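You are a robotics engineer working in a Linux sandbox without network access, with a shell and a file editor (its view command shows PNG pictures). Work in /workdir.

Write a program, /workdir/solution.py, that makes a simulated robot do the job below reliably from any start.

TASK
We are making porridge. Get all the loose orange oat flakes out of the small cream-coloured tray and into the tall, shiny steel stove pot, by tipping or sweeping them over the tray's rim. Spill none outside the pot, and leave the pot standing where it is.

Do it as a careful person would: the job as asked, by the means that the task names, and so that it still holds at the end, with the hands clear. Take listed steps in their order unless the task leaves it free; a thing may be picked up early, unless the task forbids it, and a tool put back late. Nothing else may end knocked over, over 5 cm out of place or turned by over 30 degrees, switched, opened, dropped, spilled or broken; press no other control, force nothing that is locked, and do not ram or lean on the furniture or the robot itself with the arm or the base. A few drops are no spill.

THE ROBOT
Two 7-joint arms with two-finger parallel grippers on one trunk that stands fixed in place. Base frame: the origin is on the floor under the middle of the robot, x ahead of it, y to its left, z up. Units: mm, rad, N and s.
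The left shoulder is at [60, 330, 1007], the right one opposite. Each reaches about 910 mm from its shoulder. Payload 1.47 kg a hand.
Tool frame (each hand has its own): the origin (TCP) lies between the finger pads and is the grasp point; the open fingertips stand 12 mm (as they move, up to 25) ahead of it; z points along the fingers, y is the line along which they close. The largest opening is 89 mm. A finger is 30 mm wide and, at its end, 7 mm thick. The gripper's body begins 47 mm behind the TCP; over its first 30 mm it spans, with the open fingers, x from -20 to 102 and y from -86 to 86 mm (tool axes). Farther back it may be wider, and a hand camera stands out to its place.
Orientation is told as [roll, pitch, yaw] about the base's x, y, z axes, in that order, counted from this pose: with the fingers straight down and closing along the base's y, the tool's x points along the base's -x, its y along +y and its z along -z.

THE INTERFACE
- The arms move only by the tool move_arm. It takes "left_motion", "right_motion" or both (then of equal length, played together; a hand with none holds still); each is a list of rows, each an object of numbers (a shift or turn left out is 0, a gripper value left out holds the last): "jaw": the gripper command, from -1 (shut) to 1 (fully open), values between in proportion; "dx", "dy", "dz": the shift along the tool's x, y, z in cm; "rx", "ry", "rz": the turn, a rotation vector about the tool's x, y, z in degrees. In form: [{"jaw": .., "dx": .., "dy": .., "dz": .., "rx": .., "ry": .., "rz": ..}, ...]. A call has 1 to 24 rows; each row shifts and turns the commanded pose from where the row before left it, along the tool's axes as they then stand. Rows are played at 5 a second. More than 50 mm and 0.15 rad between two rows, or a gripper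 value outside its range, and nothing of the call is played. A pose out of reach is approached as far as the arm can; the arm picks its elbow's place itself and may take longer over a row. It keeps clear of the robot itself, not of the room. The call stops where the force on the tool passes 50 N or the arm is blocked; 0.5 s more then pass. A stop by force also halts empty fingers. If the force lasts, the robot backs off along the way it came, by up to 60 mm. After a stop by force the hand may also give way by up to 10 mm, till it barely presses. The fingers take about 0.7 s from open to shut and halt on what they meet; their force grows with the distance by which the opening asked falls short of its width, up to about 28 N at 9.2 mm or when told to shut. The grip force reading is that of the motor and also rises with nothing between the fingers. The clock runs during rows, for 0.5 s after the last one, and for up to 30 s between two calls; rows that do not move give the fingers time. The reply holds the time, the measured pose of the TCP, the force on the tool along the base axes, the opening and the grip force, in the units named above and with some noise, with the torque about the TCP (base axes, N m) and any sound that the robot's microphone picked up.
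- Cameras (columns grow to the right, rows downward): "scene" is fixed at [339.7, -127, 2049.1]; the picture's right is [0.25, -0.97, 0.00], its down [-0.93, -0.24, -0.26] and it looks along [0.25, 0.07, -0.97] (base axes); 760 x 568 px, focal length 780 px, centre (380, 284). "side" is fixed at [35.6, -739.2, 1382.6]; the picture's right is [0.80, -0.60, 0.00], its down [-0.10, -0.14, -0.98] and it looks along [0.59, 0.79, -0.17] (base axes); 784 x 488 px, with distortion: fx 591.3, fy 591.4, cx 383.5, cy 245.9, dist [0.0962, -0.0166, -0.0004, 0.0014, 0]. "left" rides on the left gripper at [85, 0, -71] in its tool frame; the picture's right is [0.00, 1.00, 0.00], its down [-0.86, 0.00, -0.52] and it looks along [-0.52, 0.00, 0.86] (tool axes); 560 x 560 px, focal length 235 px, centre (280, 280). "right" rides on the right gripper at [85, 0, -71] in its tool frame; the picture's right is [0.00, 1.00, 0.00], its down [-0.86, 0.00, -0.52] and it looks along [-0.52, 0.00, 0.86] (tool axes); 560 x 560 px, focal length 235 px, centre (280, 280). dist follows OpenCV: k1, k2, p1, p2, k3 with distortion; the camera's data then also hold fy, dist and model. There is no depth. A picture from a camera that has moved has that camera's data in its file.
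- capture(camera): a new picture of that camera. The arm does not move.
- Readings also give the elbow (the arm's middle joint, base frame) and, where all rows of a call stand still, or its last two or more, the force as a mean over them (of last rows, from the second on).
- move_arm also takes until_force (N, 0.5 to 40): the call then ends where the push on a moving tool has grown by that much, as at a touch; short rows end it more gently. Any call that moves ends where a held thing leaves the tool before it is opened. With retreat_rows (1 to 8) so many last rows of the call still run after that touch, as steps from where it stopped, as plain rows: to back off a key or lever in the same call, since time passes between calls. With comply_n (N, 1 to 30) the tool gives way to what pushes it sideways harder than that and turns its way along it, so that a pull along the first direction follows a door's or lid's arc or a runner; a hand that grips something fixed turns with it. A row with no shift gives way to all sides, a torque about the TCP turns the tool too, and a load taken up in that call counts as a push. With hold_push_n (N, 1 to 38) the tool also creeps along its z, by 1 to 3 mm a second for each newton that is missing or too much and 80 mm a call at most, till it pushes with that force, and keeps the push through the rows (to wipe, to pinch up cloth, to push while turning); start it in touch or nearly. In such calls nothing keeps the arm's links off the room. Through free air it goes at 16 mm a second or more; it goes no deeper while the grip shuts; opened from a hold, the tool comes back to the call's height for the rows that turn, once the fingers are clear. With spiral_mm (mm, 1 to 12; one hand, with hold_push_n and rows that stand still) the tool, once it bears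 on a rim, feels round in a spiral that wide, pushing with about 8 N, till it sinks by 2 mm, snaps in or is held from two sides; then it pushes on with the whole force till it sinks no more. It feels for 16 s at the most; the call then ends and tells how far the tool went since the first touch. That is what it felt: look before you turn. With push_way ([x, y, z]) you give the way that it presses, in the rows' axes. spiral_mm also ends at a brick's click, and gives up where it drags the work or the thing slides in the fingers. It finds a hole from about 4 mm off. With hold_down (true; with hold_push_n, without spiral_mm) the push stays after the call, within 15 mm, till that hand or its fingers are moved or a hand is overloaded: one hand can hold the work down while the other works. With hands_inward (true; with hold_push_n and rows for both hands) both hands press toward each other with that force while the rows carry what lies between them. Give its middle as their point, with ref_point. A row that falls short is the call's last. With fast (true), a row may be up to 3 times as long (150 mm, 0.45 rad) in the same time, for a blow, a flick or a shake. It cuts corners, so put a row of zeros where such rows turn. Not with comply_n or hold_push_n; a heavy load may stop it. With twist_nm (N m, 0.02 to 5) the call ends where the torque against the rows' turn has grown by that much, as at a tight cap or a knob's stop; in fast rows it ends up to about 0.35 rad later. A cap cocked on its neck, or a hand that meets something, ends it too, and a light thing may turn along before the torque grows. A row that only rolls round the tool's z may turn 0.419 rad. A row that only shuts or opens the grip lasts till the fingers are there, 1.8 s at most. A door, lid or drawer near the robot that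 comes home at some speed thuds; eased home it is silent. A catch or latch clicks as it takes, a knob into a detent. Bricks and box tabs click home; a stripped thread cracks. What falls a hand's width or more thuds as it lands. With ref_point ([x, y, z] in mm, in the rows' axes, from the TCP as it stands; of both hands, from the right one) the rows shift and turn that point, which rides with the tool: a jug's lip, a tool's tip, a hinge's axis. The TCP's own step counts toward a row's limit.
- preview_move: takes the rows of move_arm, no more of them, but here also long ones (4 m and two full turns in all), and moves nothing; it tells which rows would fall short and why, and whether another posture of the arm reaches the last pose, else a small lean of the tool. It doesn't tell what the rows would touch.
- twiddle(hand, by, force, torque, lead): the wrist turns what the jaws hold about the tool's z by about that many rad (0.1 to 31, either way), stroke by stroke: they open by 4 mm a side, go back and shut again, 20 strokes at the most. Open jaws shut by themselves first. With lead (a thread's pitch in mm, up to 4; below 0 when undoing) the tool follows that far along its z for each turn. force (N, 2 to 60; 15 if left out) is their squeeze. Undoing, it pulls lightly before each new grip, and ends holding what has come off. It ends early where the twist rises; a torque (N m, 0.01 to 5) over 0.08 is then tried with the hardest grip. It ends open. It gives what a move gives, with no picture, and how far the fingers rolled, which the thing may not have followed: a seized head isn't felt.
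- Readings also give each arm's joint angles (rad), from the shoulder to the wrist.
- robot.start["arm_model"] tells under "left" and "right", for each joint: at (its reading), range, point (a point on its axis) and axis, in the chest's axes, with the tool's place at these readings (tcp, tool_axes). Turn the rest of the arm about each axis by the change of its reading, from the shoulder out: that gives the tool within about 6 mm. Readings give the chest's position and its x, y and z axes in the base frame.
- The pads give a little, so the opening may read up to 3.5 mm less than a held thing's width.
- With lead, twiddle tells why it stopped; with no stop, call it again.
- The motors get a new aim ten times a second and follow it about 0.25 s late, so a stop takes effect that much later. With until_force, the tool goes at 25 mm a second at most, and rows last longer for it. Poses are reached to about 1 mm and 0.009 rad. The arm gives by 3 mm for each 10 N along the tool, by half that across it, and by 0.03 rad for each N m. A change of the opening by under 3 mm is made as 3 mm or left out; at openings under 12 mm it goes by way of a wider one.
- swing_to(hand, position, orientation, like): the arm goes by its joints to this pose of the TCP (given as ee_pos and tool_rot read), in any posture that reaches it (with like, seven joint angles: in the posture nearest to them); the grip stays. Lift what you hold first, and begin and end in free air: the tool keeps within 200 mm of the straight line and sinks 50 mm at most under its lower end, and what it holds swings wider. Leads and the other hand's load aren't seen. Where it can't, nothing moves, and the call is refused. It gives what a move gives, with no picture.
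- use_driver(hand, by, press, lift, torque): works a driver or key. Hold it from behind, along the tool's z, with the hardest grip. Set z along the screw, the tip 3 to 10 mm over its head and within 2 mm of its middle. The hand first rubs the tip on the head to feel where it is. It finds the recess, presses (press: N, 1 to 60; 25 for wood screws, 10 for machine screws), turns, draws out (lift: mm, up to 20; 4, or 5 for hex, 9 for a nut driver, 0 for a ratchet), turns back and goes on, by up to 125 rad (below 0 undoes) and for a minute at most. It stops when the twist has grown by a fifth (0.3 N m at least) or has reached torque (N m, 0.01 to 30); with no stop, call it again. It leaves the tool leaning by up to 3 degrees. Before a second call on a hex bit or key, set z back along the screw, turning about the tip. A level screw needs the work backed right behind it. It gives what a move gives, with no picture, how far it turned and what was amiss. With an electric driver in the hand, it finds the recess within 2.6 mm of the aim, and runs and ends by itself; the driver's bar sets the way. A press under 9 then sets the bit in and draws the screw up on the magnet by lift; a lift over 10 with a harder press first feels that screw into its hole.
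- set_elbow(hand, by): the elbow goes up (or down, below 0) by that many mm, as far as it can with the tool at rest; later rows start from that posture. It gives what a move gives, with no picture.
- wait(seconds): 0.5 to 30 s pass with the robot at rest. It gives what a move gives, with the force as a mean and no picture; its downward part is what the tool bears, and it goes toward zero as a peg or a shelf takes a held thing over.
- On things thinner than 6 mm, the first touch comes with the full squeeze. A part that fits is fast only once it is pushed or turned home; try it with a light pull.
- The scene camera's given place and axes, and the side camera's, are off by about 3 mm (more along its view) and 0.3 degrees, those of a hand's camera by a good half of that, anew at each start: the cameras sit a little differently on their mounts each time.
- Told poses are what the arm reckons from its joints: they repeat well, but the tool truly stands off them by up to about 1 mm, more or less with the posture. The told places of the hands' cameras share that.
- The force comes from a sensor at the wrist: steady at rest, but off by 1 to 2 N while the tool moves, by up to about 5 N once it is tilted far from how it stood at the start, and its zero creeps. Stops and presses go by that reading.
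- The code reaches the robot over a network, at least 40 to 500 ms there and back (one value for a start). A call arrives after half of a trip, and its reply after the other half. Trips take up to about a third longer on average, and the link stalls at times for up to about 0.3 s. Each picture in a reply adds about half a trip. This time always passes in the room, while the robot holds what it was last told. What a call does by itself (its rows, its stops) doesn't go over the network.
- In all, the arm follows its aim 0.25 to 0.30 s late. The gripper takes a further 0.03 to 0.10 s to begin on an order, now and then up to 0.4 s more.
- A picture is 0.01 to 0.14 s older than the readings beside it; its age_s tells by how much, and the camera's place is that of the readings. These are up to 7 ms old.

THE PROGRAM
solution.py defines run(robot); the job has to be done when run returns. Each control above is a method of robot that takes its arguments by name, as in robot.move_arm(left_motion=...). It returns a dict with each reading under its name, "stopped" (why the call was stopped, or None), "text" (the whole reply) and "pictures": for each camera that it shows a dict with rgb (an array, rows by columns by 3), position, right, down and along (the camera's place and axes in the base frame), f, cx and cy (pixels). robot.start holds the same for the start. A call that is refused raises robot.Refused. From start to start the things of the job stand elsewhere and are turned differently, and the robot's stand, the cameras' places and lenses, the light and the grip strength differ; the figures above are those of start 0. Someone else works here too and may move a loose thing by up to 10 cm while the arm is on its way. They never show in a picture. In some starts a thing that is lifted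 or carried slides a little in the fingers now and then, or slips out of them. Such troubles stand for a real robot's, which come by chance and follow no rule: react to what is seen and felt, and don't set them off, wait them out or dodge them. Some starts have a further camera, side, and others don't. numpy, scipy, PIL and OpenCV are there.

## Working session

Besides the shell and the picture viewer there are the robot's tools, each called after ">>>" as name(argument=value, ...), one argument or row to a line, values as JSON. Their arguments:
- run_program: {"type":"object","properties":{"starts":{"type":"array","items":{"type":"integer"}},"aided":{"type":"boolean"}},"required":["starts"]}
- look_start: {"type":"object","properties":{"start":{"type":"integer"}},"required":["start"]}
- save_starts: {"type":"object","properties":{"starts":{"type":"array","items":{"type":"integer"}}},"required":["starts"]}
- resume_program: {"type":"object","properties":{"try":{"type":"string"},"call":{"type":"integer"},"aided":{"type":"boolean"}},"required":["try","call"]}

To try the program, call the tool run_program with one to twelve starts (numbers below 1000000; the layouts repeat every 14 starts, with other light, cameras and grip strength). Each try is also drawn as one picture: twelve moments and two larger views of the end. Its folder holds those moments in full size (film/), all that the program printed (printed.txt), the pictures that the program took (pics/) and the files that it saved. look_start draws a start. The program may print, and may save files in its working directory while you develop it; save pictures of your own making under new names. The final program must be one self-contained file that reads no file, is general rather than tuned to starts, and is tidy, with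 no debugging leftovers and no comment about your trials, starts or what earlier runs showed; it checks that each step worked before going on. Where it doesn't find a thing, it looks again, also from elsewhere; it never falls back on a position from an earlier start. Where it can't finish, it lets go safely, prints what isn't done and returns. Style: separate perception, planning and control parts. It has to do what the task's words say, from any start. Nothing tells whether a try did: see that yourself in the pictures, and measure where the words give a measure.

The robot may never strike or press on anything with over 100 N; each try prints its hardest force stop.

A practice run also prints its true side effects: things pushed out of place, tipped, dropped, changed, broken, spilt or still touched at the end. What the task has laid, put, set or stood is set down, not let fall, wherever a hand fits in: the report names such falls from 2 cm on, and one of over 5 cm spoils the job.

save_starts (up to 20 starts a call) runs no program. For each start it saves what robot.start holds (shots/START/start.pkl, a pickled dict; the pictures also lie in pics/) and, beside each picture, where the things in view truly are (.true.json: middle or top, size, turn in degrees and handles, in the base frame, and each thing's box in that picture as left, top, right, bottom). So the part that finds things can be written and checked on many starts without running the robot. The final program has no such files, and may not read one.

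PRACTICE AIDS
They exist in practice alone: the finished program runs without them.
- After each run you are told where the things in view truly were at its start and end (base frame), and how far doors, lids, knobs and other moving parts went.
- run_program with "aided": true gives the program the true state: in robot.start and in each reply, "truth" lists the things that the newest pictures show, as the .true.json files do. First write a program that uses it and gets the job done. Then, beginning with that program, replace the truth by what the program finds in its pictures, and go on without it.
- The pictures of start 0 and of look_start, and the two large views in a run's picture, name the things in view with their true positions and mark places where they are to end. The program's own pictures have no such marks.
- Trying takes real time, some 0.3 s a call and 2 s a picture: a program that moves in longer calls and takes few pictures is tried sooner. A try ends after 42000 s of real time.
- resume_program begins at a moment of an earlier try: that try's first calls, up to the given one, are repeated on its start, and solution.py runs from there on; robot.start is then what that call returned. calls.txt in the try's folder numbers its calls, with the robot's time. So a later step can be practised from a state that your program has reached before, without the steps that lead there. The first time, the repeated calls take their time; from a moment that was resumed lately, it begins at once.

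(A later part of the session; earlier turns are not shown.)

```bash
cd /workdir; cat parts/4_ctl.py parts/5_main.py
```

```text
# ======================================================================================
# Control
# ======================================================================================

MAX_ROWS = 24
MAX_OPENING = 89.0

# The longest shift and turn of one row.
BRISK = (40.0, 0.12)
STEADY = (20.0, 0.07)
SKIMMING = (12.0, 0.06)
GENTLE = (5.0, 0.03)
SLOW = (5.0, 0.02)
TRICKLE = (3.0, 0.012)


def tool_of(readings, hand):
    rotation = Rotation.from_euler("xyz", readings[hand + "_tool_rot"]).as_matrix()
    return pose(rotation @ FINGERS_DOWN, readings[hand + "_ee_pos"])


def row_between(a, b):
    step = np.linalg.inv(a) @ b
    values = np.r_[step[:3, 3] / 10.0, np.degrees(rotvec(step[:3, :3]))]
    return dict(zip(("dx", "dy", "dz", "rx", "ry", "rz"), values.tolist()))


def pace(path, speed):
    """Cut a path into calls: lists of poses, one a row, that start and end softly."""
    effort = np.array([max(np.divide(gap(a, b), speed)) for a, b in zip(path, path[1:])])
    marks = np.r_[0.0, np.cumsum(effort + 1e-9)]
    count = int(np.ceil(marks[-1] / (MAX_ROWS - 3)))
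    rows = min(MAX_ROWS, int(np.ceil(marks[-1] / count)) + 2)
    ramp = np.minimum(1.0, np.minimum(np.arange(rows), np.arange(rows)[::-1]) / 3.0 + 1.0 / 3.0)
    calls = []
    for call in range(count):
        poses = []
        for mark in (call + np.cumsum(ramp) / ramp.sum()) * marks[-1] / count:
            k = min(np.searchsorted(marks, mark), len(effort))
            share = (mark - marks[k - 1]) / (marks[k] - marks[k - 1])
            a, b = path[k - 1], path[k]
            part = Rotation.from_rotvec(share * rotvec(a[:3, :3].T @ b[:3, :3])).as_matrix()
            poses.append(pose(a[:3, :3] @ part, a[:3, 3] + share * (b[:3, 3] - a[:3, 3])))
        calls.append(poses)
    return calls


class Upset(Exception):
    """Something is not as planned: the robot has to step back, look again and plan anew."""


class Unfinished(Exception):
    """The job cannot be carried on."""


class Body:
    """The robot's controls in terms of poses and views, and its newest readings."""

    def __init__(self, robot):
        self.robot = robot
        self.readings = robot.start
        cameras = robot.start["pictures"]
        self.mounts = {hand: np.linalg.inv(self.tool(hand)) @ camera_frame(cameras[hand]) for hand in HANDS}
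        self.mount_errors = {hand: np.zeros(3) for hand in HANDS}

    def tool(self, hand):
        return tool_of(self.readings, hand)

    def posture(self, hand):
        return np.array(self.readings[hand + "_joint angles"])

    def opening(self, hand):
        return self.readings[hand + "_gripper_width"]

    def view(self, camera):
        """A new view; that of a hand's camera knows where its tool is and leaves out the fingers."""
        view = View(self.robot.capture(camera=camera)["pictures"][camera])
        if camera in HANDS:
            view.tool = view.frame @ np.linalg.inv(self.mounts[camera])
            view.frame = view.frame @ pose(None, self.mount_errors[camera])
            for shape in hand_shapes(self.opening(camera)):
                view.hide(carry(view.tool, shape))
        return view

    def play(self, hand, rows, **options):
        self.readings = self.robot.move_arm(**{hand + "_motion": rows}, **options)
        r = self.readings  # DEBUG
        print("   ", r["t"], hand[0], len(rows), r[hand + "_ee_pos"], r[hand + "_joint angles"], r[hand + "_contact_force"], r[hand + "_gripper_width"], r[hand + "_finger_force"], r["stopped"] or "", *[l for l in r["text"].splitlines() if "ound" in l or "hort" in l])  # DEBUG
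        return self.readings["stopped"]

    def try_move(self, hand, path, speed, **options):
        """Lead the tool through these poses; gives why it didn't get there, or None."""
        for poses in pace([self.tool(hand), *path], speed):
            rows = [row_between(a, b) for a, b in zip([self.tool(hand)] + poses, poses)]
            stopped = self.play(hand, rows, **options)
            if stopped:
                return stopped
        distance, angle = gap(self.tool(hand), path[-1])
        return "the arm fell short" if distance > 6.0 or angle > 0.05 else None

    def set_jaws(self, hand, *openings):
        self.play(hand, [{"jaw": 2.0 * opening / MAX_OPENING - 1.0} for opening in openings] + [{}, {}])


APPROACH_OPENING = 28.0
FLAKE_OPENINGS = (16.0, 12.0, 8.0, 4.0)    # closing so, the pads stand a flake on its edge and hold it
LEAST_DEPTH = 11.0    # how far the fingers must reach down the wall for a pour to begin
FLAKE_AREA = 15       # square mm of orange in the tray that count as a flake
POUR_STAGES = np.radians([55.0, 70.0, 80.0, 92.0, 104.0, 118.0])
UTMOST_TILTS = np.radians([155.0, 150.0, 145.0, 140.0])


def tray_shift(a, b):
    """How far any corner of the tray lies from where it does in the other pose."""
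    corners = box_corners(*np.outer(TRAY_HALF, (-1, 1)), (0.0,))
    return np.linalg.norm(carry(a, corners) - carry(b, corners), axis=1).max()


def turned_like(tray, other):
    """Of the two frames that fit the tray, the one whose x points the way of the other's."""
    return tray if tray[:3, 0] @ other[:3, 0] > 0.0 else tray @ pose(turn(UP, np.pi))


class Errand:
    """What one hand does from leaving its rest till it is high over the worktop again."""

    def __init__(self, job, plan):
        self.job, self.body, self.plan = job, job.body, plan
        self.hand, self.arm = plan.hand, job.arms[plan.hand]

    @property
    def tool(self):
        return self.body.tool(self.hand)

    @property
    def posture(self):
        return self.body.posture(self.hand)

    def try_move(self, path, speed, **options):
        return self.body.try_move(self.hand, path, speed, **options)

    def move(self, path, speed, **options):
        trouble = self.try_move(path, speed, **options)
        if trouble:
            raise Upset(trouble)

    def withdraw(self):
        """Open the fingers and take the hand straight up."""
        self.body.set_jaws(self.hand, APPROACH_OPENING)
        rise = max(self.job.room.carry_height - self.tool[2, 3], 10.0)
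        way_up = [shifted(self.tool, UP * min(rise, HOVER)), drawn_in(self.arm, shifted(self.tool, UP * rise))]
        self.try_move(way_up, STEADY)


class Tidying(Errand):
    """One hand picks a stray flake off the worktop and lays it back in the tray."""

    def carry_out(self):
        self.job.tried.append(self.plan.flake)
        self.body.set_jaws(self.hand, APPROACH_OPENING)
        try:
            self.pinch(self.hover_over(self.plan.flake))
            goal = self.hover_over(drop_point(self.job.tray))
            self.check_pinch()
            self.move([goal], GENTLE, until_force=4.0)
            self.job.outside -= 1
            self.job.emptied = False
        finally:
            self.withdraw()

    def hover_over(self, point):
        """Bring the fingertips to a little above this point; gives the pose that has them on it."""
        cost, way, goal = reach_down(self.arm, self.posture, self.job.room, point)
        print("reach", round(cost, 2), point.round(1), np.degrees(np.arccos(-goal[2, 2])).round())  # DEBUG
        if not np.isfinite(cost):
            raise Upset("the fingers cannot get there")
        self.move(way, BRISK)
        view = self.body.view(self.hand)
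        view.hide_tray(self.job.tray)
        self.job.confirm_pot(view)
        self.move(lift_path(self.arm, self.job.room, goal)[::-1], STEADY)
        return goal

    def pinch(self, goal):
        """Find the flake from close by, feel for the worktop on both sides of it, take it and lift it."""
        room = self.job.room
        offsets = find_strays(self.body.view(self.hand), room.hob, room.pot, self.job.tray) - self.plan.flake
        print("offsets", offsets.round(1), DEBUG["patches"])  # DEBUG
        offset = min(offsets, key=np.linalg.norm, default=None)
        if offset is None or np.linalg.norm(offset) > 20.0:
            raise Upset("the flake is not seen from the hand")
        self.move([shifted(goal, offset + UP * 12.0)], GENTLE, until_force=6.0)
        if self.try_move([shifted(goal, offset - UP * 12.0)], TRICKLE, until_force=3.0) is None:
            raise Upset("the fingers did not find the worktop")
        self.body.view(self.hand)  # DEBUG
        self.body.set_jaws(self.hand, *FLAKE_OPENINGS)
        self.body.view(self.hand)  # DEBUG
        way_up = lift_path(self.arm, room, self.tool)
        self.move(way_up[:1], GENTLE)
        self.check_pinch()
        self.move(way_up, STEADY)

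    def check_pinch(self):
        if not sees_pinched_flake(self.body.view(self.hand)):
            print("slit no", DEBUG["slit"])  # DEBUG
            raise Upset("the flake is not between the fingers")
        print("slit yes", DEBUG["slit"])  # DEBUG


class Handling(Errand):
    """One hand takes the tray, pours from it or moves it, and sets it down."""

    def __init__(self, job, plan):
        super().__init__(job, plan)
        self.grip = plan.grasp.tool
        self.poured = False

    @property
    def holding(self):
        return TRAY_WALL - 2.2 < self.body.opening(self.hand) < APPROACH_OPENING / 2.0

    @property
    def tray(self):
        """The pose of the tray while it is held."""
        return self.tool @ np.linalg.inv(self.grip)

    def carry_out(self):
        self.approach()
        try:
            self.take()
            if self.plan.pour is None:
                self.skim(self.plan.goal)
            else:
                self.empty()
        finally:
            if self.holding:
                self.set_down()
            self.withdraw()

    def approach(self):
        """Bring the open fingers high over the tray, and see that it and the pot are still in place."""
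        self.body.set_jaws(self.hand, APPROACH_OPENING)
        raised = lift_path(self.arm, self.job.room, self.job.tray @ self.grip)[-1]
        self.move(crossing(self.arm, self.tool, raised, spin_between(self.tool, raised, self.plan.roll)), BRISK)
        view = self.body.view(self.hand)
        self.confirm_tray(view, 28.0)
        view.hide_tray(self.job.tray)
        self.job.confirm_pot(view)

    def confirm_tray(self, view, tolerance):
        tray = locate_standing_tray(view, self.job.tray)
        print("tray", None if tray is None else (tray[:2, 3].round(1), np.degrees(heading_of(tray)).round(1)), DEBUG["support"], DEBUG["z"])  # DEBUG
        if tray is None or tray_shift(tray, self.job.tray) > tolerance:
            raise Upset("the tray is not where it was")
        self.job.tray = tray

    def take(self):
        """Lower the fingers astride the wall, shut them, and lift the tray just clear."""
        self.move(lift_path(self.arm, self.job.room, self.job.tray @ self.grip)[::-1], STEADY)
        self.confirm_tray(self.body.view(self.hand), 12.0)
        held = self.job.tray @ self.grip
        self.move([shifted(held, UP * (HOVER - 10.0)), held], GENTLE, until_force=6.0)
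        self.body.set_jaws(self.hand, 0.0)
        if not self.holding:
            raise Upset("the fingers missed the tray's wall")
        self.calibrate()
        self.job.note_home(self.tray)
        self.move([shifted(self.tool, UP * SKIM)], GENTLE)
        self.check_grip()

    def calibrate(self):
        """The tray stands level with its wall between the pads: what the camera sees otherwise is its own error."""
        view = self.body.view(self.hand)
        in_hand = locate_held_tray(view, np.linalg.inv(self.grip))
        if in_hand is None:
            raise Upset("the tray is not seen between the fingers")
        tray, closing = view.tool @ in_hand, view.tool[:3, 1]
        error = UP * (WORKTOP_Z + TRAY_HEIGHT - tray[2, 3]) - closing * (in_hand @ self.grip)[1, 3]
        print("calibrate", error.round(1), DEBUG["support"], (in_hand @ self.grip)[:3, 3].round(1), np.degrees(rotvec((in_hand @ self.grip)[:3, :3])).round(1))  # DEBUG
        if np.linalg.norm(error) > 10.0:
            raise Upset("the tray does not sit in the fingers as it should")
        self.body.mount_errors[self.hand] += view.frame[:3, :3].T @ error
        standing = standing_tray(*(tray[:3, 3] + error)[:2], heading_of(view.tool @ np.linalg.inv(self.grip)))
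        self.grip = np.linalg.inv(standing) @ view.tool

    def follow_grip(self):
        """Look at the held tray and follow it where it has slid; gives the view."""
        view = self.body.view(self.hand)
        in_hand = follow_slide(view, np.linalg.inv(self.grip))
        print("grip", *DEBUG["support"], tray_shift(in_hand, np.linalg.inv(self.grip)).round(1), (in_hand @ self.grip)[:3, 3].round(1), np.degrees(rotvec((in_hand @ self.grip)[:3, :3])).round(1), "depth", round(finger_depth(np.linalg.inv(in_hand)), 1))  # DEBUG
        self.grip = np.linalg.inv(in_hand)
        return view

    def check_grip(self):
        """Make sure that the tray is still held, and firmly if it has yet to be poured from; gives the view."""
        if not self.holding:
            raise Upset("the tray has left the fingers")
        view = self.follow_grip()
        if not self.poured and finger_depth(self.grip) < LEAST_DEPTH:
            raise Upset("the tray is sliding out of the fingers")
        return view

    def skim(self, goal):
        """Carry the tray just above the worktop to over the goal."""
        tray = standing_tray(*self.tray[:2, 3], heading_of(self.tray))
        self.move(skim_path(tray, goal) @ self.grip, SKIMMING)
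        self.check_grip()

    def empty(self):
        """Carry the tray to the pot and tip it till no flake is left in it."""
        self.move(lift_path(self.arm, self.job.room, shifted(self.tool, -UP * SKIM)), STEADY)
        self.check_grip()
        pour = self.aim()
        for _ in range(3):
            try:
                self.tip(pour)
            finally:
                self.job.emptied = self.holding and len(find_flakes(self.follow_grip(), self.tray)) < FLAKE_AREA
                print("emptied", self.job.emptied, DEBUG["tint"])  # DEBUG
            if self.job.emptied or not self.holding:
                return

    def aim(self):
        """Bring the tray over the pot at the aiming tilt, following the pot if it has moved; gives the pour."""
        for _ in range(4):
            trial = Trial(self.arm, self.job.room, self.posture[None])
            pours = plan_pours(trial, self.tool, self.plan.grasp, self.grip, self.job.flake_end)
            _, pour = min(pours, key=lambda option: option[0], default=(np.inf, None))
            print("pour", round(_, 2), pour)  # DEBUG
            if pour is None:
                raise Upset("the pot cannot be reached with this grasp")
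            planned = self.job.room.pot
            goal = self.pour_path(pour, planned, [AIM_TILT])[0]
            self.move(crossing(self.arm, self.tool, goal, spin_between(self.tool, goal)), STEADY)
            if not self.sight_pot():
                self.peek(pour)
            if np.linalg.norm(self.job.room.pot - planned) < 20.0:
                return pour
        raise Upset("the pot keeps moving")

    def sight_pot(self):
        """Check the grip and measure the pot in the same picture; tells whether the pot was seen."""
        view = self.check_grip()
        view.hide_tray(self.tray)
        pot = follow_pot(view, self.job.room.hob, self.job.room.pot)
        print("pot", None if pot is None else pot.round(1), DEBUG["rim"])  # DEBUG
        if pot is not None:
            self.job.room = replace(self.job.room, pot=pot)
        return pot is not None

    def peek(self, pour):
        """Hold the tray aside where it hides the pot from the camera."""
        start = self.tool
        for way, distance in ((np.pi, 50.0), (np.pi / 2.0, 70.0), (-np.pi / 2.0, 70.0)):
            aside = distance * np.array([np.cos(pour.heading + way), np.sin(pour.heading + way), 0.2])
            self.move([drawn_in(self.arm, shifted(start, aside))], STEADY)
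            if self.sight_pot():
                return
        raise Upset("the pot is not seen from the hand")

    def pour_path(self, pour, pot, tilts):
        tilts = np.asarray(tilts)
        return pour_path(self.arm, pour.poses(pot, tilts), tilts, self.grip)

    def tip(self, pour):
        """Tip the tray in stages, looking between them, and come back to the aiming tilt."""
        pot, tilt = self.job.room.pot, AIM_TILT
        try:
            self.move(self.pour_path(pour, pot, [tilt]), GENTLE)
            for goal in (*POUR_STAGES, self.utmost_tilt(pour)):
                path = self.pour_path(pour, pot, np.linspace(tilt, goal, 7))[1:]
                self.poured |= goal > DIP_TILT
                self.move(path, TRICKLE if CENTRED_TILT < goal < FULL_TILT else SLOW, until_force=6.0)
                tilt = goal
                print("tilt", np.degrees(tilt).round())  # DEBUG
                if tilt < np.pi / 2.0:
                    self.sight_pot()
                else:
                    self.check_grip()
                if np.linalg.norm(self.job.room.pot - pot) > 20.0:
                    raise Upset("the pot has moved")
                pot = self.job.room.pot
        finally:
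            self.tip_back(pour, pot)

    def tip_back(self, pour, pot):
        """Come back to the aiming tilt, above the way in, and higher still if the tray touches the pot."""
        for lift in (12.0, 30.0):
            tilts = np.linspace(np.arccos(np.clip(self.tray[2, 2], -1.0, 1.0)), AIM_TILT, 12)
            path = shifted(self.pour_path(pour, pot, tilts), UP * lift)
            if self.try_move([shifted(self.tool, UP * 12.0), *path], STEADY, until_force=8.0) is None:
                return

    def utmost_tilt(self, pour):
        """The greatest tilt that the arm can go on to."""
        room = self.job.room
        for utmost in UTMOST_TILTS:
            path = self.pour_path(pour, room.pot, np.linspace(AIM_TILT, utmost, 12))
            if np.isfinite(Trial(self.arm, room, self.posture[None]).follow(path, self.grip).cost[0]):
                return utmost
        return FULL_TILT

    def bring_back(self):
        """Carry the tray from high up to over where it was taken, or as near to there as is free; gives that place."""
        place = landing_place(self.arm, self.posture, self.job.room, self.job.tray, self.grip)
        way_up = lift_path(self.arm, self.job.room, place @ self.grip)
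        self.try_move(free_way(self.arm, self.posture, way_up[-1])[0], STEADY)
        if self.holding:
            self.try_move(way_up[::-1], STEADY)
        return place

    def set_down(self):
        """Lower the tray, level, till the worktop bears it."""
        high = self.tray[2, 3] > WORKTOP_Z + TRAY_HEIGHT + HOVER
        place = self.bring_back() if high else self.tray
        self.job.tray = standing_tray(*place[:2, 3], heading_of(place))
        for height, speed, force in ((SKIM, GENTLE, 4.0), (-8.0, TRICKLE, 3.0)):
            if self.holding:
                self.follow_grip()
                self.try_move([shifted(self.job.tray @ self.grip, UP * height)], speed, until_force=force)


class Job:
    """Looks at the room, takes the next step, and looks again until the job is done."""

    def __init__(self, robot):
        self.body = Body(robot)
        self.arms = {hand: Arm(robot.start, hand) for hand in HANDS}
        self.parked, self.setbacks, self.tried = set(), [], []
        self.room = self.tray = self.home = self.strays = None
        self.flake_end, self.emptied, self.outside = 0.0, False, 0

    def do(self):
        for _ in range(40):
            self.survey()
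            plan = self.next_step()
            print("plan", *((plan,) if not isinstance(plan, Plan) else (plan.hand, plan.grasp.normal, plan.grasp.ahead, np.degrees([plan.grasp.lean, plan.roll]).round(), round(plan.cost, 2), plan.pour or plan.goal[:2, 3])))  # DEBUG
            if plan is None:
                return
            if len(self.setbacks) == 10:
                break
            self.park(*(hand for hand in HANDS if hand != plan.hand))
            self.parked.discard(plan.hand)
            try:
                (Tidying if isinstance(plan, Pick) else Handling)(self, plan).carry_out()
            except Upset as upset:
                if isinstance(plan, Plan):
                    self.setbacks.append((plan.hand, plan.grasp.site))
                print(f"Looking again: {upset}.")
            self.park(plan.hand)
        raise Unfinished("it went wrong too often")

    def park(self, *hands):
        for hand in hands:
            if hand not in self.parked:
                self.body.try_move(hand, parking_way(self.arms[hand], self.body.posture(hand)), BRISK)
                self.parked.add(hand)

    def views(self):
        """Views of the hob from ever more places."""
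        for camera in ("scene", *HANDS):
            yield self.body.view(camera)
        for hand in HANDS:
            self.park(*HANDS)
            yield self.body.view("scene")
            self.parked.discard(hand)
            self.body.try_move(hand, lookout_way(self.arms[hand], self.body.posture(hand)), BRISK)
            view = self.body.view(hand)
            self.park(hand)
            yield view

    def survey(self):
        """Find the hob, the pot, the tray and the flakes."""
        hob = self.room and self.room.hob
        tray = pot = None
        views, searched = [], 0
        for view in self.views():
            views.append(view)
            hob = find_hob(views) if hob is None else hob
            if hob is None:
                continue
            for fresh in views[searched:]:
                tray = self.seek_tray(fresh, hob) if tray is None else tray
                pot = find_pot(fresh, hob, open_cells(hob)) if pot is None else pot
            searched = len(views)
            if tray is not None and pot is not None:
                self.room = Room(hob, pot)
                self.strays = find_strays(view, hob, pot, tray)
                self.outside = max(self.outside, len(self.strays))
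                print("survey", len(views), self.emptied, self.strays.round(), hob, pot.round(1), tray[:2, 3].round(1), np.degrees(heading_of(tray)).round(1), self.flake_end, DEBUG["tint"])  # DEBUG
                return
        raise Unfinished(f"the {'hob' if hob is None else 'tray' if tray is None else 'pot'} was not found")

    def seek_tray(self, view, hob):
        """Note where the tray stands and at which end its flakes lie; gives its pose, or None."""
        tray = find_tray(view, open_cells(hob))
        if tray is None:
            return None
        self.tray = tray if self.tray is None else turned_like(tray, self.tray)
        flakes = find_flakes(view, self.tray)
        self.emptied = self.emptied and len(flakes) < FLAKE_AREA
        self.flake_end = np.sign(flakes[:, 0].mean()) if len(flakes) >= FLAKE_AREA else 0.0
        return self.tray

    def confirm_pot(self, view):
        """Make sure that the pot is not seen elsewhere, in this view or else in the scene camera's."""
        pot = follow_pot(view, self.room.hob, self.room.pot)
        if pot is None:
            pot = follow_pot(self.body.view("scene"), self.room.hob, self.room.pot)
        print("confirm pot", None if pot is None else pot.round(1), DEBUG["rim"])  # DEBUG
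        if pot is not None and np.linalg.norm(pot - self.room.pot) > 25.0:
            raise Upset("the pot is not where it was")

    def note_home(self, tray):
        """The tray belongs where it is first taken up."""
        if self.home is None:
            self.home = standing_tray(*tray[:2, 3], heading_of(tray))

    def next_step(self):
        """The plan for what is to be done next, or None when all is done."""
        postures = {hand: self.body.posture(hand) for hand in HANDS}
        planner = Planner(self.arms, postures, self.room, self.flake_end, self.setbacks)
        strays = [flake for flake in self.strays if sum(np.linalg.norm(flake - old) < 20.0 for old in self.tried) < 3]
        tidy_up = strays and (self.emptied or self.tried) and len(self.tried) < 25
        plan = planner.tidying(self.tray, strays) if tidy_up else None
        if plan is not None:
            return plan
        if not self.emptied:
            plan = planner.emptying(self.tray)
            if plan is None:
                raise Unfinished("no way was found to tip the tray into the pot")
            return plan
        if self.home is None or tray_shift(self.tray, self.home) < 35.0:
            return None
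        plan = cheapest(planner.transfers(self.tray, self.home[None]))
        if plan is None:
            raise Unfinished("no way was found to put the tray back")
        return plan


def run(robot):
    job = Job(robot)
    try:
        job.do()
    except (Unfinished, robot.Refused) as trouble:
        undone = "the tray and the pot are not seen in their places" if job.emptied else "the tray is not emptied"
        print(f"Not done: {undone}, as {trouble}.")
        return
    if job.outside:
        print("Not done: the tray is empty and back in its place, but some flakes lie outside the pot.")
    else:
        print("Done: the flakes are in the pot and the tray is back in its place.")
```

```bash
cd /workdir; cat parts/1b_fit.py; tail -3 solution.py; cat zoom.py; cat spill.py; cat inject.py; ls runs/020_start367 runs/023_start367; cat runs/023_start367/printed.txt
```

```text
def nudged(frame, change):
    """The frame, or a stack of them, shifted and turned by (shift, rotation vector) in its own axes."""
    change = np.asarray(change, float)
    return frame @ pose(Rotation.from_rotvec(change[..., 3:]).as_matrix(), change[..., :3])


def tray_silhouette(view, tray):
    """The edge of the tray as this camera sees it: points in the tray's frame and outward normals."""
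    points, normals = tray_outline()
    eye = carry(np.linalg.inv(tray), [view.frame[:3, 3]])[0]
    points[((eye - points) * normals).sum(1) > 0.0, 2] = -TRAY_HEIGHT
    return points, normals


def across(view, points, normals):
    """The pixels of these points and the unit steps in the picture that cross their outline outward."""
    pixels = view.project(points)
    tangent = view.project(points + np.cross(*normals)) - pixels
    step = tangent[..., ::-1] * (1.0, -1.0)
    step *= np.sign(((view.project(points + normals[1]) - pixels) * step).sum(-1, keepdims=True))
    return pixels, step / np.maximum(np.linalg.norm(step, axis=-1, keepdims=True), 1e-9)


def tray_colour(view, tray):
    """The colour of the tray's walls in this picture."""
    pixels = view.project(carry(tray, tray_outline(TRAY_WALL, z=-8.0)[0]))
    colours = view.sample(view.colour, pixels)[view.sees(pixels)]
    if len(colours) < 4:
        return np.full(3, 128.0)
    return np.median(colours[colours[:, 1] >= np.median(colours[:, 1])], axis=0)


def edge_strength(view, pixels, steps, reach, cream):
    """How sharply the colour changes across these pixels, where it leads away from the tray's."""
    cream = cream.astype(np.float32)
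    inner, outer = (view.sample(view.colour, pixels + side * reach * steps) / cream for side in (-1, 1))
    leaving = np.linalg.norm(outer - 1.0, axis=-1) - np.linalg.norm(inner - 1.0, axis=-1)
    return np.linalg.norm(outer - inner, axis=-1) * np.clip(1.0 + 8.0 * leaving, 0.0, 1.0)


def best_offsets(response):
    """Where each row of a response peaks, counted from its middle, and how high."""
    middle = response.shape[1] // 2
    rows = np.arange(len(response))
    at = np.argmax(response[:, 1:-1] * (1.0 - 0.25 * np.linspace(-1.0, 1.0, 2 * middle - 1) ** 2), 1) + 1
    before, top, after = response[rows, at - 1], response[rows, at], response[rows, at + 1]
    fine = np.clip(0.5 * (after - before) / np.maximum(2.0 * top - before - after, 1e-6), -0.5, 0.5)
    return at - middle + fine, np.where((top >= before) & (top >= after), top, 0.0)


def search_tray(view, guess, pivot, changes, spread):
    """Of these shifts and turns in the pivot's axes, the one that lays the tray's outline best on the edges."""
    points, normals = (part[::2] for part in tray_silhouette(view, guess))
    _, steps = across(view, carry(guess, points), (guess[:3, 2], normals @ guess[:3, :3].T))
    pixels = view.project(carry(nudged(pivot, changes) @ np.linalg.inv(pivot) @ guess, points))
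    seen = view.sees(pixels)
    strength = edge_strength(view, pixels, steps, 2.0, tray_colour(view, guess))
    scores = (strength / (strength + 0.3) * seen).sum(1) / (seen.sum(1) + 8.0)
    return changes[np.argmax(scores - 0.01 * ((changes / spread) ** 2).sum(1))]


def fit_tray(view, guess, pivot, spread, change=(0.0,) * 6):
    """Fit the tray's outline, from the guess so changed; spread is how far it may shift and turn in the pivot's axes.

    Gives the pose and the share of the outline in view that lies on an edge.
    """
    about = np.linalg.inv(pivot) @ guess
    points, normals = tray_silhouette(view, nudged(pivot, change) @ about)
    cream = tray_colour(view, nudged(pivot, change) @ about)
    for reach in (9, 5, 3):
        tray = nudged(pivot, change) @ about
        pixels, steps = across(view, carry(tray, points), (tray[:3, 2], normals @ tray[:3, :3].T))
        line = pixels[:, None] + np.arange(-reach, reach + 1.0)[:, None] * steps[:, None]
        offsets, strength = best_offsets(edge_strength(view, line, steps[:, None], 1.0, cream))
        seen = view.sees(line).all(1)
        if seen.sum() < 25:
            return guess, 0.0
        weight = seen * np.clip(strength / 0.25, 0.0, 1.0)

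        def misses(trial):
            return ((view.project(carry(nudged(pivot, trial) @ about, points)) - pixels) * steps).sum(1) - offsets

        change = optimize.least_squares(lambda trial: np.r_[soften(misses(trial)) * weight, trial / spread],
                                        change, x_scale=spread).x
    return nudged(pivot, change) @ about, ((np.abs(misses(change)) < 1.2) & (strength > 0.06))[seen].mean()


def soften(misses):
    """Residuals in pixels, bent so that the far ones count for little."""
    return np.sign(misses) * np.sqrt(np.log1p((misses / 0.7) ** 2))


def locate_standing_tray(view, guess):
    """The standing tray's pose near a guess that may be two centimetres off, or None."""
    shifts, turns = np.arange(-21.0, 21.1, 1.5), np.radians(np.arange(-6.0, 6.1, 1.5))
    changes = np.array([(x, y, 0.0, 0.0, 0.0, angle) for x, y, angle in product(shifts, shifts, turns)])
    rough = nudged(guess, search_tray(view, guess, guess, changes, np.array([8.0, 8.0, 1.0, 1.0, 1.0, 0.2])))
    tray, support = fit_tray(view, rough, rough, np.array([5.0, 5.0, 3.0, 0.003, 0.003, 0.05]))
    DEBUG.update(support=round(support, 2), z=round(tray[2, 3] - 939, 1))  # DEBUG
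    ray = tray[:3, 3] - view.frame[:3, 3]
    place = tray[:3, 3] + ray * (guess[2, 3] - tray[2, 3]) / ray[2]
    return standing_tray(*place[:2], heading_of(tray)) if support > 0.72 else None


def find_tray(view, allowed):
    """The pose of the tray where it stands among the allowed cells, or None."""
    guess = tray_guess(view, allowed)
    return None if guess is None else locate_standing_tray(view, guess)


def locate_held_tray(view, in_hand):
    """The held tray's pose in the tool's frame, near a guess that is a few mm off, or None."""
    tray, support = fit_tray(view, view.tool @ in_hand, view.tool, np.array([2.0, 1.0, 2.0, 0.01, 0.02, 0.01]))
    DEBUG.update(support=round(support, 2))  # DEBUG
    return np.linalg.inv(view.tool) @ tray if support > 0.6 else None


def outline_on_edges(view, tray, points, normals):
    """For each point of the outline: its pixel and outward step, whether it is seen, and whether it is on an edge."""
    pixels, steps = across(view, carry(tray, points), (tray[:3, 2], normals @ tray[:3, :3].T))
    line = pixels[:, None] + np.arange(-4.0, 5.0)[:, None] * steps[:, None]
    inner, outer = (view.sample(view.colour, line + side * steps[:, None]) + 1.0 for side in (-1.0, 1.0))
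    offsets, strength = best_offsets(np.linalg.norm(np.log(outer / inner), axis=-1))
    return pixels, steps, view.sees(line).all(1), (np.abs(offsets) < 1.5) & (strength > 0.06)


def slide_evidence(view, before, after):
    """Where two poses of the tray look different, by what share more of the later outline lies on edges."""
    points, normals = tray_silhouette(view, before)
    old, steps, seen_old, on_old = outline_on_edges(view, before, points, normals)
    new, _, seen_new, on_new = outline_on_edges(view, after, points, normals)
    telling = seen_old & seen_new & (np.abs(((new - old) * steps).sum(1)) > 2.0)
    DEBUG["support"].append((int(telling.sum()), int(on_old[telling].sum()), int(on_new[telling].sum())))  # DEBUG
    return (on_new[telling].sum() - on_old[telling].sum()) / (telling.sum() + 15.0)


def follow_slide(view, in_hand):
    """The held tray's pose in the tool's frame: as before, unless it has plainly slid between the pads."""
    DEBUG["support"] = []  # DEBUG
    before = view.tool @ in_hand
    spread = np.array([5.0, 0.05, 5.0, 3e-4, 0.06, 3e-4])
    shifts, turns = np.arange(-16.0, 16.1, 2.0), np.radians(np.arange(-15.0, 15.1, 1.0))
    slides = np.array([(x, 0.0, z, 0.0, angle, 0.0) for x, z, angle in product(shifts, shifts, turns)])
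    starts = (np.zeros(6), search_tray(view, before, view.tool, slides, spread))
    fits = [fit_tray(view, before, view.tool, spread, start)[0] for start in starts]
    evidence, after = max(((slide_evidence(view, before, fit), fit) for fit in fits), key=lambda pair: pair[0])
    DEBUG["support"].append(round(float(evidence), 2))  # DEBUG
    return np.linalg.inv(view.tool) @ after if evidence > 0.25 else in_hand


def find_flakes(view, tray):
    """Where flakes lie on the tray's floor, in its frame: a point for each square mm of them."""
    inner = TRAY_HALF - TRAY_WALL - 1.0
    x, y = np.meshgrid(np.arange(-inner[0], inner[0]), np.arange(-inner[1], inner[1]))
    opening = np.dstack([x, y, 0.0 * x])
    pixels = view.project(carry(tray, opening))
    tint = np.log(np.maximum(view.sample(view.colour, pixels), 1.0) / tray_colour(view, tray))
    orange = ndimage.binary_opening((tint[..., 0] - tint[..., 2] > 0.4) & view.sees(pixels), np.ones((3, 3)))
    DEBUG.update(tint=round(float(np.sort((tint[..., 0] - tint[..., 2])[view.sees(pixels)])[-15]), 2))  # DEBUG
    eye = carry(np.linalg.inv(tray), [view.frame[:3, 3]])[0]
    return (eye + (opening[orange] - eye) * (1.0 + (TRAY_HEIGHT - 7.0) / eye[2]))[:, :2]


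def find_strays(view, hob, pot, tray):
    """The places (n, 3) of the worktop that flakes lie on. The view loses the pixels of all that stands there."""
    view.hide_tray(tray)
    circle = np.array([(np.cos(a), np.sin(a), 0.0) for a in np.linspace(0.0, 2.0 * np.pi, 24)])
    view.hide(np.vstack([pot + circle * (POT_MOUTH + 12.0), pot + circle * (POT_BELLY + 8.0) - UP * POT_HEIGHT]))
    for low, high in FIXTURES[1:]:
        view.hide(hob + box_corners(*np.c_[low - 15.0, high + 15.0].clip(-800.0, 800.0)))
    cells = np.dstack([CELLS, np.full(CELLS.shape[:2], WORKTOP_Z)])
    pixels = view.project(cells + UP * 2.0)
    colour = np.log(view.sample(view.colour, pixels) + 1.0)
    red, blue = (colour[..., k] - ndimage.median_filter(colour[..., k], 15) for k in (0, 2))
    orange = (red > 0.3) & (red - blue > 0.4) & view.sees(pixels) & open_cells(hob)
    labels, count = ndimage.label(ndimage.binary_opening(orange, np.ones((2, 2))))
    patches = [cells[labels == label] for label in range(1, count + 1)]
    DEBUG.update(patches=[len(patch) for patch in patches])  # DEBUG
    return np.reshape([patch.mean(0) for patch in patches if len(patch) > 6], (-1, 3))


def sees_pinched_flake(view):
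    """Whether the slit between the nearly shut pads shows something much more orange than the fingers."""
    def warmth(points):
        colour = np.log(view.sample(view.colour, view.project(carry(view.tool, points))))
        return colour[:, 0] - colour[:, 2]

    slit = warmth(box_corners((-6.0,), (-1.5, 0.0, 1.5), np.arange(-40.0, 30.0)))
    fingers = warmth(box_corners((12.0,), (-7.0, 7.0), np.arange(-10.0, 20.0)))
    DEBUG.update(slit=(np.sort(slit - np.median(fingers))[[-1, -6, -12, -60]].round(2), int(np.argmax(slit) % 70 - 40)))  # DEBUG
    return np.sum(slit > np.median(fingers) + 0.6) >= 6


def trace_rim(view, guess):
    """Fit the pot's rim near a guess that is a few mm off; gives the mouth's middle and how many points agree."""
    angles = np.linspace(0.0, 2.0 * np.pi, 120, endpoint=False)
    normals = np.c_[np.cos(angles), np.sin(angles), 0.0 * angles]
    pot, radius, eye = np.array(guess, float), POT_MOUTH, view.frame[:3, 3]
    for reach in (9, 5, 3):
        pixels, steps = across(view, pot + radius * normals, (UP, normals))
        line = pixels[:, None] + np.arange(-reach, reach + 1.0)[:, None] * steps[:, None]
        top, inner, outer = (view.sample(view.shade, line + side * steps[:, None]) for side in (0.0, -3.0, 3.0))
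        offsets, strength = best_offsets(np.minimum(top - inner, top - outer) + 0.1 * (2.0 * top - inner - outer))
        seen = view.sees(line).all(1)
        found = seen & (strength > 0.08)
        if found.sum() < 30:
            return pot, 0
        flat = (pixels + offsets[:, None] * steps - view.centre)[found] / view.focal
        rays = np.c_[flat, np.ones(len(flat))] @ view.frame[:3, :3].T
        points = eye[:2] + rays[:, :2] * (pot[2] - eye[2]) / rays[:, 2:]
        fit = optimize.least_squares(
            lambda p: np.r_[soften(np.linalg.norm(points - p[:2], axis=1) - p[2]), p[2] - POT_MOUTH],
            np.r_[pot[:2], radius]).x
        pot[:2], radius = fit[:2], fit[2]
    agreeing = np.sum(np.abs(np.linalg.norm(points - pot[:2], axis=1) - radius) < 1.0)
    DEBUG.setdefault("rim", []).append((int(agreeing), int(seen.sum()), round(float(radius), 1), (pot - DEBUG.get("pot", 0))[:2].round(1).tolist()))  # DEBUG
    plausible = agreeing >= max(32, 0.5 * seen.sum()) and abs(radius - POT_MOUTH) < 3.0
    return pot, agreeing if plausible else 0


def find_pot(view, hob, allowed):
    """The middle of the pot's mouth among the allowed cells, or None."""
    fits = [trace_rim(view, guess) for guess in pot_guesses(view, hob, allowed)]
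    pot, agreeing = max(fits, key=lambda fit: fit[1], default=(None, 0))
    return pot if agreeing else None


def follow_pot(view, hob, expected):
    """The middle of the pot's mouth: where it is expected if a rim is seen there, else nearby; or None."""
    DEBUG["rim"] = []  # DEBUG
    pot, agreeing = trace_rim(view, expected)
    if agreeing and np.linalg.norm(pot - expected) < 9.0:
        return pot
    return find_pot(view, hob, cells_near(expected, 130.0))


        if not len(S): return
        place = S[np.argmin(np.linalg.norm(S - place, axis=1))]
TRIALS = [(l,(16.,12.,8.,4.)) for l in (0,0,0,20,20,44,44)]
import sys,glob,cv2,numpy as np,os
run=sys.argv[1];a,b=int(sys.argv[2]),int(sys.argv[3])
fs=[f for f in sorted(glob.glob(f'runs/{run}/pics/*.png')) if ('left' in f or 'right' in f) and a<=int(os.path.basename(f)[:3])<=b]
ims=[]
for f in fs:
    im=cv2.resize(cv2.imread(f)[255:385,215:345],(390,390),interpolation=cv2.INTER_CUBIC)
    im=np.ascontiguousarray((255*(im/255)**.6).astype(np.uint8))
    cv2.putText(im,os.path.basename(f)[:-4],(5,20),0,.6,(0,255,0),2);ims.append(im)
while len(ims)%4: ims.append(0*ims[0])
cv2.imwrite('v.png',np.vstack([np.hstack(ims[i:i+4]) for i in range(0,len(ims),4)]));print(len(fs))
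# spill.py NNN : own check for stray flakes in the pictures taken after the pour; end views side by side in v.png
from held import *
ims=[]
def cells(*a):
    find_strays(*a);return sum(DEBUG['patches'])
for d in sorted(glob.glob(f'runs/{sys.argv[1]}_start*'),key=lambda d:int(d.split('start')[1])):
    s=int(d.split('start')[1]);hob=np.r_[OFF[s%14],904.]
    f=sorted(glob.glob(d+'/pics/*scene.png'))[-1]
    p=json.load(open(f[:-3]+'json' if os.path.exists(f[:-3]+'json') else d+'/pics/000_scene.json'));p['rgb']=np.array(Image.open(f).convert('RGB'))
    v=View(p);tray=find_tray(v,open_cells(hob));pot=find_pot(v,hob,open_cells(hob))
    if tray is None or pot is None: print(s,'tray/pot not found');continue
    left=len(find_flakes(v,tray));out=[cells(v,hob,pot,tray)]
    hs=[g for g in sorted(glob.glob(d+'/pics/*.png')) if ('left' in g or 'right' in g) and '/000' not in g]
    k=int(np.argmin([json.load(open(g[:-3]+'json'))['along'][2]*-1 for g in hs]))
    after=[g for g in hs[k+1:] if json.load(open(g[:-3]+'json'))['along'][2]<-0.3]
    for g in after: out.append(cells(View(pic(g)),hob,pot,tray))
    print(s,'in tray',left,'stray cells per view',out)
    a=cv2.resize(cv2.imread(f),(535,400),interpolation=cv2.INTER_AREA);b=cv2.resize(cv2.imread(after[0]),(400,400),interpolation=cv2.INTER_AREA)
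    im=np.ascontiguousarray((255*(np.hstack([a,b])/255)**.75).astype(np.uint8));cv2.putText(im,str(s),(5,22),0,.8,(0,255,0),2);ims.append(im)
while len(ims)%2: ims.append(0*ims[0])
for n,j in enumerate(range(0,len(ims),6)):
    cv2.imwrite(f'v{n or ""}.png',np.vstack([np.hstack(ims[i:i+2]) for i in range(j,min(j+6,len(ims)),2)]))


LAYOUTS = {0: [669, 135], 1: [634, 158], 2: [700, 103], 3: [645, 152], 4: [643, 226], 5: [752, -3], 6: [678, 111], 7: [699, 110], 8: [644, 166], 9: [637, 100], 10: [687, 100], 11: [733, 130], 12: [634, 149], 13: [629, 149]}
_run = run
def run(robot):
    tr = robot.start["truth"]
    things = tr["things"] if isinstance(tr, dict) else tr
    c = [t for t in things if t["name"] == "nut tray"][0]["centre"]
    lay = min(LAYOUTS, key=lambda s: np.hypot(LAYOUTS[s][0] - c[0], LAYOUTS[s][1] - c[1]))
    test = TESTS.get(lay)
    dprint("layout", lay, test)
    once = [1]
    if test == "spill":
        old = Handling.pour_path
        def pp(self, pour, pot, tilts):
            return old(self, pour, pot + np.array([-38.0, 0, 55.0]), tilts)
        Handling.pour_path = pp
    if test == "drop":
        old = Handling.take
        def take(self):
            old(self)
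            if once and once.pop():
                self.move([shifted(self.tool, UP * 25)], GENTLE)
                self.body.set_jaws(self.hand, 20.0)
                self.move([shifted(self.tool, UP * 25)], GENTLE)
                self.body.set_jaws(self.hand, 0.0)
        Handling.take = take
    if test and test.startswith("pot"):
        old = Handling.take
        d = np.array(eval(test[3:]) + (0,), float)
        def take(self):
            old(self)
            if once and once.pop():
                self.job.room = replace(self.job.room, pot=self.job.room.pot + d)
        Handling.take = take
    if test == "blind":
        oldv = Body.view
        def view(self, camera):
            v = oldv(self, camera)
            if camera == "scene":
                v.free[:] = 0
            return v
        Body.view = view
    if test == "mid":
        old = Handling.check_grip
        def cg(self):
            v = old(self)
            if self.tray[2, 2] < -0.01 and once and once.pop():
                raise Upset("test")
            return v
        Handling.check_grip = cg
    if test == "peek":
        old = Handling.sight_pot
        once = [0, 1, 1]
        def sp(self):
            if once and once.pop():
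                self.check_grip()
                return False
            return old(self)
        Handling.sight_pot = sp
    _run(robot)
runs/020_start367:
calls.txt
debug.txt
film
film.png
pics
printed.txt
solution.py

runs/023_start367:
calls.txt
film
film.png
pics
printed.txt
solution.py
155.6 [551.2, 132.2, 929.3] [0.5, -0.5, -0.1] 28.1 0.1 None
157.1 [551.0, 132.1, 929.5] [0.7, -0.4, -0.3] 14.8 0.1 None
158.6 [551.0, 132.1, 929.5] [0.7, -0.3, -0.5] 4.1 0.0 None
161.5 [551.0, 132.1, 929.5] [0.5, -0.4, -0.5] 4.1 0.1 None
163.3 [551.2, 132.2, 949.4] [0.7, -0.5, -0.4] 4.1 0.1 None
167.2 [551.2, 132.3, 949.1] [0.8, -0.4, -0.5] 4.1 0.0 None
169.1 [551.5, 132.6, 1019.7] [0.4, -0.2, 0.1] 4.1 0.0 None
171.4 [550.8, 132.1, 939.3] [0.3, -0.4, -0.2] 4.1 0.0 None
173.1 [550.9, 132.2, 939.5] [0.4, -0.2, -0.2] 21.8 0.0 None
```

>>> resume_program(
  try="020_start367",
  call=67,
)

```text
start 367: the program ran to its end; ended at 276 s after 79 calls; force stops 0; side effects: none; picture: runs/024_start367/film.png
truly, at the start (base frame, mm): nut tray middle [645.0, 152.0, 921.0], turned 8.0 degrees; steel stove pot middle [745.0, -156.0, 999.0], turned -85.0 degrees
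truly, at the end (base frame, mm): nut tray middle [701.0, 127.0, 921.0], turned 15.0 degrees; steel stove pot middle [745.0, -156.0, 999.0], turned -85.0 degrees; sealed jar of instant coffee middle [825.0, 150.0, 949.0], turned 80.0 degrees; pale blue water pitcher middle [944.0, 140.0, 1001.0], turned 180.0 degrees; hob front left dial middle [498.0, 30.0, 792.0], turned to 0.0 degrees (shut -165.0, open 0.0); hob back left dial middle [498.0, -50.0, 792.0], turned to 0.0 degrees (shut -165.0, open 0.0); hob back right dial middle [498.0, -130.0, 792.0], turned to 0.0 degrees (shut -165.0, open 0.0); capsule coffee machine capsule lid middle [735.0, -590.0, 1184.0], turned to -0.0 degrees (shut 0.0, open 75.0)
truly, parts that move: hob front left dial turns from -165 (shut) to 0 (open) degrees: 0 at the start, 0 to 0 on the way, 0 at the end; hob back left dial turns from -165 (shut) to 0 (open) degrees: 0 at the start, 0 to 0 on the way, 0 at the end; hob back right dial turns from -165 (shut) to 0 (open) degrees: 0 at the start, 0 to 0 on the way, 0 at the end; hob front right dial turns from -165 (shut) to 0 (open) degrees: 0 at the start, 0 to 0 on the way, 0 at the end; cooker hood pull-out screen slides from 0 (shut) to 160 (open) mm: 0 at the start, 0 to 0 on the way, 0 at the end; capsule coffee machine capsule lid turns from 0 (shut) to 75 (open) degrees: -0 at the start, -0 to -0 on the way, -0 at the end
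0 (16.0, 12.0, 8.0, 4.0) the flake is not between the fingers
   strays [[550.0, 134.0, 904.0], [617.0, 33.0, 904.0]]
0 (16.0, 12.0, 8.0, 4.0) the flake is not between the fingers
   strays [[550.0, 133.0, 904.0], [635.0, 52.0, 904.0]]
0 (16.0, 12.0, 8.0, 4.0) the flake is not seen from the hand
   strays [[550.0, 133.0, 904.0], [636.0, 51.0, 904.0]]
20 (16.0, 12.0, 8.0, 4.0) the flake is not seen from the hand
   strays [[546.0, 135.0, 904.0], [631.0, 55.0, 904.0]]
20 (16.0, 12.0, 8.0, 4.0) the flake is not seen from the hand
   strays [[546.0, 135.0, 904.0], [631.0, 55.0, 904.0]]
44 (16.0, 12.0, 8.0, 4.0) stopped in row 8 (left hand): the force on the tool changed by as much as was asked; the commanded pose now lies on the row's line, as far along as the tool got
   strays [[633.0, 52.0, 904.0]]
44 (16.0, 12.0, 8.0, 4.0) stopped in row 9 (left hand): the force on the tool changed by as much as was asked; the commanded pose now lies on the row's line, as far along as the tool got
   strays [[633.0, 52.0, 904.0]]
```

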